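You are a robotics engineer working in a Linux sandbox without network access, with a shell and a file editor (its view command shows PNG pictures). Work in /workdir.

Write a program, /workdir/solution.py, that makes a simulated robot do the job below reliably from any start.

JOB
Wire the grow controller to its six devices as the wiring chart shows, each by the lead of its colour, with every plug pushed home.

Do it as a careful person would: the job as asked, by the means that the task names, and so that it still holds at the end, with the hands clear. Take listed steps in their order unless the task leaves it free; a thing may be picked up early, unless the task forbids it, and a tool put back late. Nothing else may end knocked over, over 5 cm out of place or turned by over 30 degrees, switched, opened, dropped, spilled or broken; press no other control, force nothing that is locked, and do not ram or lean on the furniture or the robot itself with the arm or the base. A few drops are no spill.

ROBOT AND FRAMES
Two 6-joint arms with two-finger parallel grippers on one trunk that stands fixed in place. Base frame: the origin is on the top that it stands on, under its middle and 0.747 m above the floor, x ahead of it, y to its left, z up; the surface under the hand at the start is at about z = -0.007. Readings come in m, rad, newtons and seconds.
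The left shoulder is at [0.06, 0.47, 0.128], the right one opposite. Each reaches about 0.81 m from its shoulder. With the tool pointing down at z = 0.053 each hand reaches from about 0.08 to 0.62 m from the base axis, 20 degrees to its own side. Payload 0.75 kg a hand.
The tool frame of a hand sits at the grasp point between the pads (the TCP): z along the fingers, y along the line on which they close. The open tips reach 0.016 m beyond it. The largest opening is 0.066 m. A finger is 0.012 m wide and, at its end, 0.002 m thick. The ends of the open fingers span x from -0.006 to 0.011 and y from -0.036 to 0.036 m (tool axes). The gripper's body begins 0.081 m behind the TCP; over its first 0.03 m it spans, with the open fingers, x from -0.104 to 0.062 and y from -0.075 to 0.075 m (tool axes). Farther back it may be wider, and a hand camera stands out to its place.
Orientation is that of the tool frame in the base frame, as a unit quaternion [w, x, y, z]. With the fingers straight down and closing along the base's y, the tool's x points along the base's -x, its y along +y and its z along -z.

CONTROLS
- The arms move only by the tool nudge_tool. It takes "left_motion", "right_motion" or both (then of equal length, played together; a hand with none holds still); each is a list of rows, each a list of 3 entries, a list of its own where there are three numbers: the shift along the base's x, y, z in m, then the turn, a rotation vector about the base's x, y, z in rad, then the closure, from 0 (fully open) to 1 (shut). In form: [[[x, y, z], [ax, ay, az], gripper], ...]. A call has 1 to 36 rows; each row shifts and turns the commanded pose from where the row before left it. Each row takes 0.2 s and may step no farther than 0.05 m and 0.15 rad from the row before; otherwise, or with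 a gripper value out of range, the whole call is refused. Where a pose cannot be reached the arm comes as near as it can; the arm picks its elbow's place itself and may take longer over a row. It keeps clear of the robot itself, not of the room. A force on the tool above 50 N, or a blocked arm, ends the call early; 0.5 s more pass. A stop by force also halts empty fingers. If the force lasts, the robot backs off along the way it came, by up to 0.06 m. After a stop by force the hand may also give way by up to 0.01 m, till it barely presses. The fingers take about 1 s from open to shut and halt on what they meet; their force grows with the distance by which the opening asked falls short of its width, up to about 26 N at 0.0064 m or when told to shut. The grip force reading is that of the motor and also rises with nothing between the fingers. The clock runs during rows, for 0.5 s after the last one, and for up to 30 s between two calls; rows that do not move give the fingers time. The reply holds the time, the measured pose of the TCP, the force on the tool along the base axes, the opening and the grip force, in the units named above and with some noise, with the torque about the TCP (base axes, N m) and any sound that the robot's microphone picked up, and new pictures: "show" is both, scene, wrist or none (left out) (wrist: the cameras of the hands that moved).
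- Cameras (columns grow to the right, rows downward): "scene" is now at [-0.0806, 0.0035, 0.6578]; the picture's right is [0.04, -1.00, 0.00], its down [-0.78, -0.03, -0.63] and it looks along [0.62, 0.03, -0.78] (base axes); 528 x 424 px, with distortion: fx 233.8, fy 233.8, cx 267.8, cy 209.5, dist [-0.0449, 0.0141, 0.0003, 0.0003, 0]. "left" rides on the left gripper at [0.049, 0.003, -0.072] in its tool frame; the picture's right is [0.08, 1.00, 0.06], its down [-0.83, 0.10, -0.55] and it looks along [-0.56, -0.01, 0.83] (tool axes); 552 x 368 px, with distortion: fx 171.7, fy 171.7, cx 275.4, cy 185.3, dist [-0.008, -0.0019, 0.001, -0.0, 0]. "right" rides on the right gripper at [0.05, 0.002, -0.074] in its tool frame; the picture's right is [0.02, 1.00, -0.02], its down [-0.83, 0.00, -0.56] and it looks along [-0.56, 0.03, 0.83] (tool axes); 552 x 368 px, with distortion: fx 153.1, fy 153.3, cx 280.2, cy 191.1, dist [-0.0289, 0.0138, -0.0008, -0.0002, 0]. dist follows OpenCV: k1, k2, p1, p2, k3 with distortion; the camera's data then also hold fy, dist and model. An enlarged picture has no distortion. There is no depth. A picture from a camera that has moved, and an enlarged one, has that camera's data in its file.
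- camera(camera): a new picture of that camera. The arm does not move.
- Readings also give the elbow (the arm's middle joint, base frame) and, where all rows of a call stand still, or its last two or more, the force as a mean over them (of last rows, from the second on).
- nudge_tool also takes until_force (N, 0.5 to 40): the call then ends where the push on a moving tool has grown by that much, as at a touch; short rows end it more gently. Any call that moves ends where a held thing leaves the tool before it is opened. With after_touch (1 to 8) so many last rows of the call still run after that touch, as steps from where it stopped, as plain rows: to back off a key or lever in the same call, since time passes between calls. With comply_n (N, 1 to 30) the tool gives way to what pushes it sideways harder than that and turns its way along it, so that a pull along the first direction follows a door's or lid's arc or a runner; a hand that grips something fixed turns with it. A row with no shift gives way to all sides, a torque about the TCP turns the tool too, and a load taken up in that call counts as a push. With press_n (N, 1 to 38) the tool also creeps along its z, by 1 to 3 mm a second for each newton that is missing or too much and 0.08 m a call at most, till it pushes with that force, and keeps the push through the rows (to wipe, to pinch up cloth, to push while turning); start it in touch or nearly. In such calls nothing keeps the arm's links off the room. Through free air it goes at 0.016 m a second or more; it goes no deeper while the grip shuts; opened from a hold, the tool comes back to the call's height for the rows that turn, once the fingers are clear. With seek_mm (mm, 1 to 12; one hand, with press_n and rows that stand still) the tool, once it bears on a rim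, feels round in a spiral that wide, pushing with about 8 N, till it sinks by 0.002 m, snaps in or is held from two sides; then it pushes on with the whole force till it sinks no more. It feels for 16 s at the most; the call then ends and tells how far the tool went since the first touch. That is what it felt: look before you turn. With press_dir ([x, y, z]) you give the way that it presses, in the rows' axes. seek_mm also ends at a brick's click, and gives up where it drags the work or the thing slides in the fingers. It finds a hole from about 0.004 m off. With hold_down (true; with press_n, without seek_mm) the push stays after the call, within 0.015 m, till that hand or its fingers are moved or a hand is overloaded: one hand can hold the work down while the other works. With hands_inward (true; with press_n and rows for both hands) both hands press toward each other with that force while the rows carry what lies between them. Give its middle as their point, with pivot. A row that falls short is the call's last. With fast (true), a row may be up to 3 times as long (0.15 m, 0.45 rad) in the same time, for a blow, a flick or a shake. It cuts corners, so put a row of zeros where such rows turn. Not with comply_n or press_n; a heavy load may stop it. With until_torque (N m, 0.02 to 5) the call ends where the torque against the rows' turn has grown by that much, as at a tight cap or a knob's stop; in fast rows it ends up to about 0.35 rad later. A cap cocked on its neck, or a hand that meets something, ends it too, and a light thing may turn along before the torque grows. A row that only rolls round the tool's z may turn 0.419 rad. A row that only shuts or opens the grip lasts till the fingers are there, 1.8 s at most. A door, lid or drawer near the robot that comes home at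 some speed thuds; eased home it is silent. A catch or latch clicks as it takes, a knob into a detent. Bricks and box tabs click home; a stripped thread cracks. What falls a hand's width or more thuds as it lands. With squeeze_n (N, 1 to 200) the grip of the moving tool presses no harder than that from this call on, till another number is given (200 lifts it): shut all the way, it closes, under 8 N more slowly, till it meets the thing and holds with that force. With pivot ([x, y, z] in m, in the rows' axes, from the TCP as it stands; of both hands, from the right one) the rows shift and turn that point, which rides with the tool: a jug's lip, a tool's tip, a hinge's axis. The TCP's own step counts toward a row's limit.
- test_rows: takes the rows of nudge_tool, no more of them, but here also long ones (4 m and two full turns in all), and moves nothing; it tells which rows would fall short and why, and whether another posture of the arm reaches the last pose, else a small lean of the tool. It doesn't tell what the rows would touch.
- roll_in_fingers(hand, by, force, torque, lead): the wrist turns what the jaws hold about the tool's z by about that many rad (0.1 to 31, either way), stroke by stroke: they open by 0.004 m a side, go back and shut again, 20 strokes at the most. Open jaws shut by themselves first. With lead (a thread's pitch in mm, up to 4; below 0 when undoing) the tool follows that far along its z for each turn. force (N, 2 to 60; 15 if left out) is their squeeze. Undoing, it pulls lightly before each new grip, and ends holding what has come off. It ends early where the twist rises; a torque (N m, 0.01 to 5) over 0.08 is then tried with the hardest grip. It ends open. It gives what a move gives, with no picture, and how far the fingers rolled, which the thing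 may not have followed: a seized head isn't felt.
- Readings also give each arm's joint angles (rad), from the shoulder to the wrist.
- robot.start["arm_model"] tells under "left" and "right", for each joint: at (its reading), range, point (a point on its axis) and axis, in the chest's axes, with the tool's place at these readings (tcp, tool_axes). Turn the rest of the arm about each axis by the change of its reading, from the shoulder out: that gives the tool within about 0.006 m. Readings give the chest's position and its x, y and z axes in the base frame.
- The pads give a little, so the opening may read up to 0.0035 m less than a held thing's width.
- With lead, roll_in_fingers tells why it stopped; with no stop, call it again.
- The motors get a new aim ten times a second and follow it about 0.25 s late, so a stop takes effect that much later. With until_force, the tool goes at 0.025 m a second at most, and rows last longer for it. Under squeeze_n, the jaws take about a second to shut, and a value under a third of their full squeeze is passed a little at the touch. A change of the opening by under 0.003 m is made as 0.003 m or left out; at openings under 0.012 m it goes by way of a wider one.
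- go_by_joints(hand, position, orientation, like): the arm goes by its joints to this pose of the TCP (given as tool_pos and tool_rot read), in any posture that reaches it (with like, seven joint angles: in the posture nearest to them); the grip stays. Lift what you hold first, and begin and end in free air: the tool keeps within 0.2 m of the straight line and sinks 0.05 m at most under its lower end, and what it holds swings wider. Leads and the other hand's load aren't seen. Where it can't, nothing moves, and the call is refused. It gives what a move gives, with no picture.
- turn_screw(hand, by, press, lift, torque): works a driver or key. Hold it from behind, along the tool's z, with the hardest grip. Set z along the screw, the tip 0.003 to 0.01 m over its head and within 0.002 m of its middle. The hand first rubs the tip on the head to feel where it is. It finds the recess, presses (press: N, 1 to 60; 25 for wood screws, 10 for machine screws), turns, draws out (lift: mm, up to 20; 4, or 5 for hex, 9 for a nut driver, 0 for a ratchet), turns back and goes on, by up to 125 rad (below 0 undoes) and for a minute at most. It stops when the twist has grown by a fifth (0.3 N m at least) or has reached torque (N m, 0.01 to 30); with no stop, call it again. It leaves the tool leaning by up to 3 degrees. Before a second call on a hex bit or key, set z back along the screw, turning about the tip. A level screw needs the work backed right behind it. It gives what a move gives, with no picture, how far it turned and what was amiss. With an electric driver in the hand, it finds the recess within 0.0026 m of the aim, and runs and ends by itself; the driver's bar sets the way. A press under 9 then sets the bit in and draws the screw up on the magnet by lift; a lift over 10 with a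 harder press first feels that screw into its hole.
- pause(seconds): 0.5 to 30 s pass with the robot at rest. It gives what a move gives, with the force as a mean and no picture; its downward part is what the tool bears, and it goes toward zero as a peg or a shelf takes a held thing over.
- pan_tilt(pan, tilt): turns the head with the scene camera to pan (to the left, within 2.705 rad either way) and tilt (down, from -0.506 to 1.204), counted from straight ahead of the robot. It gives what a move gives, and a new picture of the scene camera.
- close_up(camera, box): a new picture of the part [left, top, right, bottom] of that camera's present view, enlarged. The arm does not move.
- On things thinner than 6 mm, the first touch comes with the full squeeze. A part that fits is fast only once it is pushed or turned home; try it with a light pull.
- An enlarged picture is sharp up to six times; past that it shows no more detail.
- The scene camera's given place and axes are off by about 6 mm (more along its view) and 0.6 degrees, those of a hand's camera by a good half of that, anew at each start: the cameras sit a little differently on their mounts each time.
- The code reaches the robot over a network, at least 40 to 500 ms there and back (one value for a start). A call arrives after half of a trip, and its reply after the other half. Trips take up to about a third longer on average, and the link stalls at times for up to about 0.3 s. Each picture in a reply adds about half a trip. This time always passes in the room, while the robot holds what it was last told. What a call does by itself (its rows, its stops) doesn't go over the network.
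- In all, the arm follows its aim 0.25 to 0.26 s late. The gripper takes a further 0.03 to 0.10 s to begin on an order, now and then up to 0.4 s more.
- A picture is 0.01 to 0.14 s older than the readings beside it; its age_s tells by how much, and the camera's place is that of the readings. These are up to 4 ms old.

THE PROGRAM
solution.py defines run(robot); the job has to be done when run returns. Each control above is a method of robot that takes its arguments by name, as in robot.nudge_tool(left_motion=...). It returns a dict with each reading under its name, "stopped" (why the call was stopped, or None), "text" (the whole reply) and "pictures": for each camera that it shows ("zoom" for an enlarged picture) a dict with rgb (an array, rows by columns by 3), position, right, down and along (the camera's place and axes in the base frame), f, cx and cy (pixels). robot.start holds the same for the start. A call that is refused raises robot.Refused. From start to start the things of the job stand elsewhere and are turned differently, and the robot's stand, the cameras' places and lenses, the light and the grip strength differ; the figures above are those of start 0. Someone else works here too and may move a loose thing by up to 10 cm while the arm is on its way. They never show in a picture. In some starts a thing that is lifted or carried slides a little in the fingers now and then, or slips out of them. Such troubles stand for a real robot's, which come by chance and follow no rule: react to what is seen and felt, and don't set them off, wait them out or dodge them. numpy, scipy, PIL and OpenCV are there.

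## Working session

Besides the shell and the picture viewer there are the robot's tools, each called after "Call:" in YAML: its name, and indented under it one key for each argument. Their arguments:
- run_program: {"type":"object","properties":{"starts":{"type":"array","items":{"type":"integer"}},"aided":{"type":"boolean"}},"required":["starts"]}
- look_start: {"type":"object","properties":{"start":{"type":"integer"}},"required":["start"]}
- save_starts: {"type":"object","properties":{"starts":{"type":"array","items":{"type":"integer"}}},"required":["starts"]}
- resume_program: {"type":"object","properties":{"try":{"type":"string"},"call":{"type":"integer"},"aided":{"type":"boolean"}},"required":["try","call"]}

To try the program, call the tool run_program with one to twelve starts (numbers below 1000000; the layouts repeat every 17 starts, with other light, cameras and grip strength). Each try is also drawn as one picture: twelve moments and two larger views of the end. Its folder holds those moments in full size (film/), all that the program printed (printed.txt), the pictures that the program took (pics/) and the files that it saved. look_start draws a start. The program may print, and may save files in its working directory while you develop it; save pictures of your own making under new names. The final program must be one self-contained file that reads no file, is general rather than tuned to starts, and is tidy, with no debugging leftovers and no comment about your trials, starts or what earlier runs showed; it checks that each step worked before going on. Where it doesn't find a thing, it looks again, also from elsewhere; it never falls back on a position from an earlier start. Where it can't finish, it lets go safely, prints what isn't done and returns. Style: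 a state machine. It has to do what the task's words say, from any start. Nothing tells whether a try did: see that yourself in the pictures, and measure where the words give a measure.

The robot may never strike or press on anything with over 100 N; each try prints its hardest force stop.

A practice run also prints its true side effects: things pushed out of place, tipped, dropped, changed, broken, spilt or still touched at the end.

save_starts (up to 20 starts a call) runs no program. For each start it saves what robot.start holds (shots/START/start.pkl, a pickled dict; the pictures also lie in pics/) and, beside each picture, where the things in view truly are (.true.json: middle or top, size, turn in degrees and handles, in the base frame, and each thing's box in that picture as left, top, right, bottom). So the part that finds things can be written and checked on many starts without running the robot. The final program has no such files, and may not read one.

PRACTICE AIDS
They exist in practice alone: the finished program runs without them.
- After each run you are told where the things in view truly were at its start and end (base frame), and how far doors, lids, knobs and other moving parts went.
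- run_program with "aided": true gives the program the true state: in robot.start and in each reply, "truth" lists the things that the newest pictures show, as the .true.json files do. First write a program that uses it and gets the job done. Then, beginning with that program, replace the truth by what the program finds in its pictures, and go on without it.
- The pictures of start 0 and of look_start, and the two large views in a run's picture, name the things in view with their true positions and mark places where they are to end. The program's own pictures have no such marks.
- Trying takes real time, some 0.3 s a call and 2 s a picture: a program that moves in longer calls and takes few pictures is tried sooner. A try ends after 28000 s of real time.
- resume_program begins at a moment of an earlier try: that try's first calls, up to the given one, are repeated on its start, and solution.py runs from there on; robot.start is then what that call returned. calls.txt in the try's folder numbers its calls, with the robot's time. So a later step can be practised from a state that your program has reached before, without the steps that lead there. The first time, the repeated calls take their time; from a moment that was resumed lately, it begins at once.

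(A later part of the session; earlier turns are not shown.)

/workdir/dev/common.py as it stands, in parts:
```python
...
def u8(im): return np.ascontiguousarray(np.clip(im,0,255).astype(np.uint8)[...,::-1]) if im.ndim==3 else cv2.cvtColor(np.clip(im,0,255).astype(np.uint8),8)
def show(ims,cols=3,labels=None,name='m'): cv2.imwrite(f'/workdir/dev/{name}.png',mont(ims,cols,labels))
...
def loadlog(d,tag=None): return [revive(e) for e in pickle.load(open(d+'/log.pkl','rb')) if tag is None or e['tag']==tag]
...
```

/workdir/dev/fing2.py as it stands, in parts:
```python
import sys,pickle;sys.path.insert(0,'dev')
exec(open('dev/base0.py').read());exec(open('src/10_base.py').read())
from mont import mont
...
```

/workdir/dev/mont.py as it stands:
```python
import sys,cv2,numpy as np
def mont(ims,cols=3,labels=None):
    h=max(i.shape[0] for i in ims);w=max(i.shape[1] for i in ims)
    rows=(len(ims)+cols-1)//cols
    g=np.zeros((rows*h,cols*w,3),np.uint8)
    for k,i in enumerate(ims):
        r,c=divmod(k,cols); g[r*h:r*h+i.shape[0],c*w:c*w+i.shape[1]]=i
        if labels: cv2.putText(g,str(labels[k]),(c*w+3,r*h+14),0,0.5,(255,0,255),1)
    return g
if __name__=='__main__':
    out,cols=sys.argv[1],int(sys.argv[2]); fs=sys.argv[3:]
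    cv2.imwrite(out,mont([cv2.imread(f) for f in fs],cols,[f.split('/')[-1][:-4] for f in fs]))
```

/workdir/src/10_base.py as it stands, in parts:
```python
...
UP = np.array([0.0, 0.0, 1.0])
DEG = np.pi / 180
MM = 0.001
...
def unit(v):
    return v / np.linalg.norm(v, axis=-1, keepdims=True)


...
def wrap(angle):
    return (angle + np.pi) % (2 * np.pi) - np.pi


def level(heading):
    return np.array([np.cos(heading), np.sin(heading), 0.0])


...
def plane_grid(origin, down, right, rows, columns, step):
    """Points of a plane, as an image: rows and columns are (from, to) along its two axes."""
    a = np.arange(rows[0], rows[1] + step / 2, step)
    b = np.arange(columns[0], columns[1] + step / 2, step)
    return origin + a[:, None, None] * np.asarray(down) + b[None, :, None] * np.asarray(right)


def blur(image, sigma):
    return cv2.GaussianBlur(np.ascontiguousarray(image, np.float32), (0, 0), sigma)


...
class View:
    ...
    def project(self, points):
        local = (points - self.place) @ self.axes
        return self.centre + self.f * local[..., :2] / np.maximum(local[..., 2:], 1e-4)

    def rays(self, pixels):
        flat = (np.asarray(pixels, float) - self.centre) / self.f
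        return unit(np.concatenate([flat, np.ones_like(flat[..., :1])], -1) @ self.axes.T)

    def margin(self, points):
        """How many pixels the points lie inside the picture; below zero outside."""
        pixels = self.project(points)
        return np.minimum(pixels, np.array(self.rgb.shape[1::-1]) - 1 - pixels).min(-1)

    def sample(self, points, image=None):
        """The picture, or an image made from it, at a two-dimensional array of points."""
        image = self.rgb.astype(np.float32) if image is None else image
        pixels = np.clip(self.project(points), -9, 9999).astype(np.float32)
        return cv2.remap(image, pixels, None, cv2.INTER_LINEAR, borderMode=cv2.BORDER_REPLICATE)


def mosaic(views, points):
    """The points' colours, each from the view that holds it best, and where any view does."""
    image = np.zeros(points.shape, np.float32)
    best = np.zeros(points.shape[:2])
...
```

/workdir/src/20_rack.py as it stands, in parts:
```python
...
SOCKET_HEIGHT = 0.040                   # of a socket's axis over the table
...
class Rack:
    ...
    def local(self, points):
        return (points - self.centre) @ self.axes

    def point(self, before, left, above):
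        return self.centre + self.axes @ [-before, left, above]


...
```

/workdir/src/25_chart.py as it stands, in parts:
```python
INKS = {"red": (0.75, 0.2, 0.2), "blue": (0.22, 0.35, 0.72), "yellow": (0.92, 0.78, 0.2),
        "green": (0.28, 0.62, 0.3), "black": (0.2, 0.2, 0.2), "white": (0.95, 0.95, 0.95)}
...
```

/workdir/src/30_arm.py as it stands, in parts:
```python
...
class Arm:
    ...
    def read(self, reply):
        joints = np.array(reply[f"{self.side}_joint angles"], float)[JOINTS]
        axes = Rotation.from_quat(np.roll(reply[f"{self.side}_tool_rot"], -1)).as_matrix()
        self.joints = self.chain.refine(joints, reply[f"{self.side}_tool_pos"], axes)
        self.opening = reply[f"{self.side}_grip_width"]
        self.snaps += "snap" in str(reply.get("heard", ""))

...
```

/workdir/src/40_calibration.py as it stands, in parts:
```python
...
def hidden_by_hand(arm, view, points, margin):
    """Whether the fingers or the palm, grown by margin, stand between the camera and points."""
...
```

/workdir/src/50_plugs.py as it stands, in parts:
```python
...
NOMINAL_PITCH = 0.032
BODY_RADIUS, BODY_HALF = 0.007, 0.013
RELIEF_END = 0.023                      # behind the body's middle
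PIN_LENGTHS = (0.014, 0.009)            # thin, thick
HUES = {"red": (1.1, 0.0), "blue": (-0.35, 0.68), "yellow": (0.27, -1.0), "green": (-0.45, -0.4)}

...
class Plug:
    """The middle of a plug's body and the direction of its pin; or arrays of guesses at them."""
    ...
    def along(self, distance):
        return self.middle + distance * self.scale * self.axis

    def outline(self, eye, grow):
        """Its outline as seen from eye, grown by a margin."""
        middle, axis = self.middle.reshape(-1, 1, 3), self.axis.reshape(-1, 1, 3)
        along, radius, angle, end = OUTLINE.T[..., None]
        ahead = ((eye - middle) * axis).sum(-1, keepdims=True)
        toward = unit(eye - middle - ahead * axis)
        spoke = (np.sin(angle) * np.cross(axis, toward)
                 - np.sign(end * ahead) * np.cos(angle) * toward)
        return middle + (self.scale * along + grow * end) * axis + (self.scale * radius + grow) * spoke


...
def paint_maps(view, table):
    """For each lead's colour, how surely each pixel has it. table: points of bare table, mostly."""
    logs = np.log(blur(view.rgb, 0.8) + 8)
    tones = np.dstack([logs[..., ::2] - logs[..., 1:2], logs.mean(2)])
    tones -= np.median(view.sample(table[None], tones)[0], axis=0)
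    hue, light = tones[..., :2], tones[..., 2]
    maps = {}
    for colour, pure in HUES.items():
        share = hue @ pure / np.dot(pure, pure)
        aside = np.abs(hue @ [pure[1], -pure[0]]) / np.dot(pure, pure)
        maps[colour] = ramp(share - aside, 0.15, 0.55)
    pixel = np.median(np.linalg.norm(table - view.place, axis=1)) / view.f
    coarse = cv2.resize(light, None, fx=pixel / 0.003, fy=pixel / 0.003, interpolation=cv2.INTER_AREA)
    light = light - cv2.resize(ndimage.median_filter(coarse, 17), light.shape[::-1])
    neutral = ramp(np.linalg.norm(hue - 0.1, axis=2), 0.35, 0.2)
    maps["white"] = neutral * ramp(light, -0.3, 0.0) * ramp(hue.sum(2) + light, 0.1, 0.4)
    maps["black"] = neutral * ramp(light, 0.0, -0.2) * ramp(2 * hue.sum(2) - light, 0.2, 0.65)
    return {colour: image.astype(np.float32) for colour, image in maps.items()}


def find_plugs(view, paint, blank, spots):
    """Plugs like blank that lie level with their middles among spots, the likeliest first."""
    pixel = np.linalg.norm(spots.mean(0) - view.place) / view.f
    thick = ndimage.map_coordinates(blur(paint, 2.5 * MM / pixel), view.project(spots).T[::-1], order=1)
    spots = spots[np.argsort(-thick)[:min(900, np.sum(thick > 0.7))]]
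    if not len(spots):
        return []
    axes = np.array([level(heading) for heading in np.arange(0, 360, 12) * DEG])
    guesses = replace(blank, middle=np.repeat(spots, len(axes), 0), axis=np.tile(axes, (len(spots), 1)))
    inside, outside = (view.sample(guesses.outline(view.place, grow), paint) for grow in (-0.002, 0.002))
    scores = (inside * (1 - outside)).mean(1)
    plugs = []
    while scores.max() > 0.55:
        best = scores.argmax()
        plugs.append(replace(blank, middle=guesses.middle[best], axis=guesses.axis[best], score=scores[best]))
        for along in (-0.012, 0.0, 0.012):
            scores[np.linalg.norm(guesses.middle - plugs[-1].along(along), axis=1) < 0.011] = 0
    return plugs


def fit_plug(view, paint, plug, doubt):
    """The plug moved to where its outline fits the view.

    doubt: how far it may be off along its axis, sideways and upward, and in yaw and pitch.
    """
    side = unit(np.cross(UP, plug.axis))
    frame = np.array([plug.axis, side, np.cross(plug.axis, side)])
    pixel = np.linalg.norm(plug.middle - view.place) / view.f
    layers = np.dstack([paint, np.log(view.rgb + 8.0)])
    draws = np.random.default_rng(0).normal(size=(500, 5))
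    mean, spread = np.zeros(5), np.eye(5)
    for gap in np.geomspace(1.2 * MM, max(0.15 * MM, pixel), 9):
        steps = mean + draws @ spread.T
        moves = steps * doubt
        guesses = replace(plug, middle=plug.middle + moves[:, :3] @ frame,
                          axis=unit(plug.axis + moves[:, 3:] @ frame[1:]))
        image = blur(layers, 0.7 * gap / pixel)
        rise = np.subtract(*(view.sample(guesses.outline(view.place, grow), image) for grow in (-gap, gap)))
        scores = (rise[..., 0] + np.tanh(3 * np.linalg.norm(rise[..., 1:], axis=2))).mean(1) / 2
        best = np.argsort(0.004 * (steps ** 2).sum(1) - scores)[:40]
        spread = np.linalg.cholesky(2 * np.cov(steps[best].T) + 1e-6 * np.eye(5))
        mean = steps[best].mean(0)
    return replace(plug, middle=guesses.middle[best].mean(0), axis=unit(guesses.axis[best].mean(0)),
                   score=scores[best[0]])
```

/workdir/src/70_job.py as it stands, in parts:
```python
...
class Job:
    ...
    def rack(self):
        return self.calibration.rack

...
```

```bash
cd /workdir/dev && cat > t_head.py <<'E'
from common import *
ims=[];lab=[]
for s in (18,19,20,21,22,23,25,28,29,30,31,32):
    e=loadlog(f'/workdir/runs/013_start{s}','cal')[0];cal=e['cal'];rack=cal.rack;sc=rack.pitch/NOMINAL_PITCH
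    o=rack.point(0,0,-SOCKET_HEIGHT+BODY_RADIUS*sc);zt=np.median([t['centre'][2] for t in e['truth']]);dz=(o[2]-zt)/MM;o[2]=zt
    G=plane_grid(o,-rack.inward,-rack.left,(.017,.33),(-.52,.52),.002).reshape(-1,3)
    M=np.array([v.margin(G) for v in e['views']]);found=[];t0=time.time()
    for k,v in enumerate(e['views']):
        g=G[(M.argmax(0)==k)&(M[k]>0)];P=paint_maps(v,g[::7])
        for col in INKS: found+=[(p.score,fit_plug(v,P[col],p,[.002,.002,.00001,.2,.0001])) for p in find_plugs(v,P[col],Plug(col,sc,None,None),g)]
    txt=' '.join(c[:3]+':'+','.join('%d'%(100*x) for x in sorted([a for a,p in found if p.colour==c])[::-1]) for c in INKS)
    A=np.array([t['centre'][:2] for t in e['truth']]);B=np.array([min((p for _,p in found),key=lambda p:np.linalg.norm(p.middle[:2]-a)).along(.002 if 'white' in t['name'] else -.0005)[:2] for a,t in zip(A,e['truth'])])
    X=np.vstack([np.c_[np.ones(len(A)),np.zeros(len(A)),-A[:,1]],np.c_[np.zeros(len(A)),np.ones(len(A)),A[:,0]]]);y=(B-A).T.ravel();f=np.linalg.lstsq(X,y,rcond=None)[0]
    H=[]
    for h in loadlog(f'/workdir/runs/013_start{s}','hover'):
        v=h['view'];t=h['aim'];c=np.array(t['centre']);c[2]=zt;col=t['name'].split()[0];arm=cal.eyes[1 if h['side']=='left' else 2]
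        g=plane_grid(c,[1,0,0],[0,1,0],(-.06,.06),(-.06,.06),.002).reshape(-1,3)
        g=g[(v.margin(g)>0)&~hidden_by_hand(arm,v,g,.002)&(rack.local(g)[:,0]<-.015)];P=paint_maps(v,g)
        q=fit_plug(v,P[col],min(find_plugs(v,P[col],Plug(col,sc,None,None),g),key=lambda p:np.linalg.norm(p.middle-c)),[.003,.003,.00001,.2,.0001])
        H.append(min((q.middle-p.middle for _,p in found),key=np.linalg.norm)[:2]/MM)
    print(s,txt,'| off',np.round(f[:2]/MM),'%.1f deg res %.1f dz %.1f'%(f[2]/DEG,np.std(X@f-y)/MM,dz),'wrist-head',np.round(np.mean(H,0),1),np.round(np.abs(H).max(),1))
print(time.time()-t0)
E
python t_head.py
```

```text
18 red:99,98 blu:100,97 yel:99,97 gre:99,93 bla:86,79 whi:98,98 | off [ 0. -2.] -1.1 deg res 0.7 dz -0.2 wrist-head [-0.  -0.7] 2.3
19 red:97,96 blu:99,92 yel:99,96 gre:95,91,77 bla:84,83 whi:97,70 | off [ 3. -2.] -0.4 deg res 0.5 dz -0.1 wrist-head [ 0.4 -0.3] 1.0
20 red:97,94 blu:97,93 yel:77,66 gre:98,92 bla:95,89 whi:99,99,65,58 | off [7. 3.] -1.2 deg res 0.5 dz 0.8 wrist-head [ 0.7 -0.4] 1.7
21 red:99,99 blu:100,99 yel:99,98 gre:99,81 bla:84,78,66,61,56 whi:95,93 | off [-12.  -2.] 1.0 deg res 0.5 dz -4.7 wrist-head [0.1 0.6] 2.2
22 red:99,99,91 blu:99,98 yel:97,97 gre:99,98 bla:98,98,60 whi:99,98,65,60 | off [5. 0.] 0.9 deg res 0.6 dz 0.2 wrist-head [ 0.1 -0.5] 2.4
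23 red:98,94 blu:97,96 yel:98,97 gre:97,76 bla:94,82,69 whi:99,97,57,57,56 | off [ 3. -2.] 0.3 deg res 0.4 dz -0.2 wrist-head [ 0.4 -0.2] 0.6
25 red:99,94 blu:93,93 yel:98,97 gre:99,96 bla:97,91 whi:97,97 | off [8. 2.] -0.6 deg res 0.6 dz 1.6 wrist-head [ 0.  -1.5] 2.6
28 red:98,96 blu:99,97 yel:97,96 gre:99,96,56 bla:86,77 whi:97,94,56 | off [ 0. -0.] 0.0 deg res 0.3 dz -1.7 wrist-head [-0.   0.1] 1.1
29 red:99,94 blu:98,97 yel:99,99 gre:99,94 bla:91,82,57 whi:93,90,61,56 | off [ 4. -0.] 0.0 deg res 0.5 dz 0.4 wrist-head [ 0.7 -0.4] 1.0
30 red:99,98 blu:99,94 yel:99,99 gre:95,91 bla:93,91 whi:95,91 | off [-6. -0.] 0.3 deg res 0.5 dz -0.8 wrist-head [-0.1 -0. ] 0.9
31 red:99,99 blu:99,96 yel:99,99 gre:99,91 bla:87,78 whi:98,97 | off [-7.  1.] -0.1 deg res 0.6 dz -1.5 wrist-head [-0.4 -0. ] 1.4
32 red:99,98 blu:99,96 yel:98,98 gre:99,96 bla:92,88,57 whi:98,97,63 | off [7. 2.] -0.0 deg res 0.4 dz -1.8 wrist-head [ 0.  -0.6] 1.8
2.1889755725860596
```

```bash
cd /workdir
python - <<'E'
s=open('src/50_plugs.py').read()
a=s.index('def find_plugs');b=s.index('def fit_plug')
s=s[:a]+s[b:]
s+='''class Sight:
    """What some views show of the leads. spots: the places where a lying plug's middle may be."""

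    def __init__(self, views, spots, scale):
        margins = np.array([view.margin(spots) for view in views])
        self.spots, self.scale, self.parts = spots[margins.max(0) > 0], scale, []
        self.table = spots[0, 2] - BODY_RADIUS * scale
        for view, margin in zip(views, margins):
            own = spots[(margin > 0) & (margin == margins.max(0))]
            if len(own):
                self.parts.append((view, paint_maps(view, own[::1 + len(own) // 5000]), own))

    def paint(self, points, colour="any"):
        """How surely a lead shows at the points."""
        return np.max([view.values(points, maps[colour]) for view, maps, _ in self.parts], axis=0)

    def plugs(self, colour):
        """The plugs of a colour that lie on the table, the likeliest first."""
        axes = level(np.arange(0, 360, 12) * DEG)
        found = []
        for view, maps, spots in self.parts:
            paint = maps[colour]
            thick = view.values(spots, blur(paint, 2.5 * MM / view.pixel_at(spots.mean(0))))
            spots = spots[np.argsort(-thick)[:np.clip(np.sum(thick > 0.7), 1, 1000)]]
            guesses = Plug(colour, self.scale, np.repeat(spots, len(axes), 0),
                           np.tile(axes, (len(spots), 1)))
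            inside, outside = (view.sample(guesses.outline(view.place, grow), paint)
                               for grow in (-2 * MM, 2 * MM))
            scores = (inside * (1 - outside)).mean(1)
            for _ in range(4):
                best = scores.argmax()
                if scores[best] < 0.5:
                    break
                plug = Plug(colour, self.scale, guesses.middle[best], guesses.axis[best])
                fitted = fit_plug(view, paint, plug, LYING_DOUBT)
                found.append(replace(fitted, score=(fitted.score + scores[best]) / 2))
                scores[plug.overlaps(guesses.middle)] = 0
        plugs = []
        for plug in sorted(found, key=lambda plug: -plug.score):
            if not any(better.overlaps(plug.middle) for better in plugs):
                plugs.append(plug)
        return plugs

    def flatten(self, point):
        """Where a point seems to lie among the cables on the table."""
        eye = self.parts[0][0].place
        return eye + (point - eye) * (self.table + CABLE_RADIUS - eye[2]) / (point[2] - eye[2])

    def follow(self, plug, length):
        """Follows a plug's cable, step by step: its likeliest courses (x, y, heading), and costs."""
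        bends = np.linspace(-0.45, 0.45, 9)
        start = self.flatten(plug.along(-RELIEF_END))
        courses, costs = np.array([[[*start[:2], plug.heading + np.pi]]]), np.zeros(1)
        for _ in range(int(length / CABLE_STEP)):
            last = courses[:, -1:]
            headings = last[..., 2] + bends
            points = last * [1, 1, 0] + start * UP + CABLE_STEP * level(headings)
            across = np.cross(UP, level(headings)) * CABLE_RADIUS / 2
            paint = self.paint(np.array([points - across, points + across]), plug.colour).mean(0)
            totals = (costs[:, None] + 1 - paint + 2 * bends ** 2).ravel()
            ends = np.dstack([points[..., :2], headings]).reshape(-1, 3)
            order = np.argsort(totals)
            _, first = np.unique(np.round(ends[order] / [0.003, 0.003, 0.25]), axis=0, return_index=True)
            kept = order[np.sort(first)[:250]]
            courses = np.hstack([courses[kept // len(bends)], ends[kept, None]])
            costs = totals[kept]
            yield courses, costs

    def winding(self, plug, other):
        """By how much the cable turns to the left from one plug to the other, or None."""
        goal, best, least = self.flatten(other.along(-RELIEF_END)), None, 30.0
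        for courses, costs in self.follow(plug, 1.3 * CABLE_LENGTH):
            misses = (np.linalg.norm(courses[:, -1, :2] - goal[:2], axis=1) / 0.002
                      + 8 * wrap(courses[:, -1, 2] - other.heading) ** 2 + costs)
            if courses.shape[1] * CABLE_STEP > 0.7 * CABLE_LENGTH and misses.min() < least:
                best, least = courses[misses.argmin()], misses.min()
        self.dev = best, least
        return None if best is None else best[-1, 2] + wrap(other.heading - best[-1, 2]) - best[0, 2]


'''
s=s.replace('''HUES = {''','''CABLE_RADIUS, CABLE_LENGTH = 0.0023, 0.33
CABLE_STEP = 0.005
LYING_DOUBT = np.array([3 * MM, 3 * MM, 0.01 * MM, 0.2, 0.001])
HUES = {''')
s=s.replace('''    def outline(self, eye''','''    def overlaps(self, middles):
        """Whether other plugs cannot have their middles there."""
        along = np.clip((middles - self.middle) @ self.axis, -BODY_HALF, BODY_HALF)
        return np.linalg.norm(middles - self.middle - along[..., None] * self.axis, axis=-1) < 0.011

    def outline(self, eye''')
s=s.replace("pixel = np.median(np.linalg.norm(table - view.place, axis=1)) / view.f","pixel = view.pixel_at(table.mean(0))")
s=s.replace("pixel = np.linalg.norm(plug.middle - view.place) / view.f","pixel = view.pixel_at(plug.middle)")
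s=s.replace('''    return {colour: image.astype''','''    maps["any"] = np.max(list(maps.values()), axis=0)
    return {colour: image.astype''')
open('src/50_plugs.py','w').write(s)
s=open('src/10_base.py').read()
s=s.replace("return np.array([np.cos(heading), np.sin(heading), 0.0])","return np.stack([np.cos(heading), np.sin(heading), np.zeros_like(heading)], axis=-1)")
s=s.replace('''    def rays(self, pixels):
        flat = (np.asarray(pixels, float) - self.centre) / self.f
        return unit(np.concatenate([flat, np.ones_like(flat[..., :1])], -1) @ self.axes.T)
''','''    def pixel_at(self, point):
        return np.linalg.norm(point - self.place) / self.f
''')
s=s.replace('''borderMode=cv2.BORDER_REPLICATE)
''','''borderMode=cv2.BORDER_REPLICATE)

    def values(self, points, image):
        """A one-channel image made from the picture, at any points; zero outside."""
        return ndimage.map_coordinates(image, np.moveaxis(self.project(points), -1, 0)[::-1], order=1)
''')
open('src/10_base.py','w').write(s)
E
grep -n "rays(" src/*.py
cat > dev/t_head.py <<'E'
from common import *
ims=[];lab=[]
for s in (18,19,20,21,22,23,25,28,29,30,31,32):
    e=loadlog(f'/workdir/runs/013_start{s}','cal')[0];cal=e['cal'];rack=cal.rack;sc=rack.pitch/NOMINAL_PITCH
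    o=rack.point(0,0,-SOCKET_HEIGHT+BODY_RADIUS*sc);t0=time.time()
    S=Sight(e['views'],plane_grid(o,-rack.inward,-rack.left,(.017,.33),(-.52,.52),.002).reshape(-1,3),sc);t1=time.time()
    g=plane_grid(o-.0045*UP,-rack.inward,-rack.left,(0,.27),(-.5,.5),1.2*MM);im=u8(mosaic(e['views'],g)[0]);txt=''
    px=lambda p:(int((.5-rack.local(p)[1])/.0012),int(-rack.local(p)[0]/.0012))
    for col in INKS:
        t2=time.time();ps=S.plugs(col);t3=time.time();w=S.winding(*ps[:2]);txt+=' %s:'%col[:3]+','.join('%d'%(100*p.score) for p in ps)
        if w is not None:
            c,cost=S.dev;txt+='(%d %d)'%(len(c)*5/sc,cost)
            for x in c: cv2.circle(im,px(x),1,(255,0,255),-1)
            L=ps[0] if w+ps[0].heading-ps[1].heading>0 else ps[1];cv2.putText(im,'L',px(L.middle),0,.5,(0,0,0),2)
    print(s,txt);ims.append(im);lab.append(str(s))
print(t1-t0,t3-t2,time.time()-t3,cal.eyes[1].chain.low,cal.eyes[1].chain.high);show(ims,2,lab)
E
cd dev; python t_head.py
```

```text
18  red:92,89 blu:90,89(339 2) yel:92,90(334 3) gre:87,84(334 2) bla:79,75(334 2) whi:92,91(334 6)
19  red:90,87(330 2) blu:91,87(330 4) yel:93,93(330 2) gre:83,82(320 3) bla:79,78 whi:94,73(325 3)
20  red:89,89(348 3) blu:88,85(354 3) yel:75,67(343 2) gre:82,81(343 2) bla:88,83,50(343 3) whi:93,93,54(343 3)
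21  red:93,92(354 4) blu:93,93(354 7) yel:93,91(354 3) gre:87,75(349 2) bla:78,72,57,56,49,48,43(349 1) whi:89,87,50(349 4)
22  red:91,91(347 2) blu:92,91(347 2) yel:89,88(342 1) gre:87,86(342 4) bla:93,93,53(342 2) whi:93,93,57(342 6)
23  red:93,90 blu:91,90(334 2) yel:92,91,46(334 4) gre:83,69(324 2) bla:83,76,60,48,41(329 3) whi:94,93,56,51(329 3)
25  red:88,87(330 2) blu:86,85(330 2) yel:92,88(330 3) gre:85,81 bla:86,80(325 2) whi:93,92(325 2)
28  red:90,89(348 2) blu:91,89(348 3) yel:93,92(348 1) gre:86,83(343 3) bla:80,70 whi:94,93,49(343 2)
29  red:93,90(339 4) blu:93,92 yel:93,92(334 2) gre:90,87(334 6) bla:83,79,48,48(329 4) whi:89,85,55,53,47,47(334 3)
30  red:93,92(331 2) blu:92,89(326 2) yel:95,94(326 8) gre:83,80(326 2) bla:85,84,50(316 14) whi:88,85(326 9)
31  red:92,92(350 11) blu:91,90(350 2) yel:93,92(345 3) gre:86,83(345 2) bla:77,73,48,44(345 2) whi:93,92(345 3)
32  red:92,92(357 2) blu:90,89(346 7) yel:92,92(352 2) gre:88,86(346 2) bla:82,80,52,51,48,48(352 2) whi:92,92,55,48,42(352 2)
0.21238183975219727 0.5256602764129639 0.18380236625671387 [-3.05 -1.82  0.03 -3.05 -1.83 -3.05] [3.05 1.22 3.11 3.05 2.2  3.05]
```

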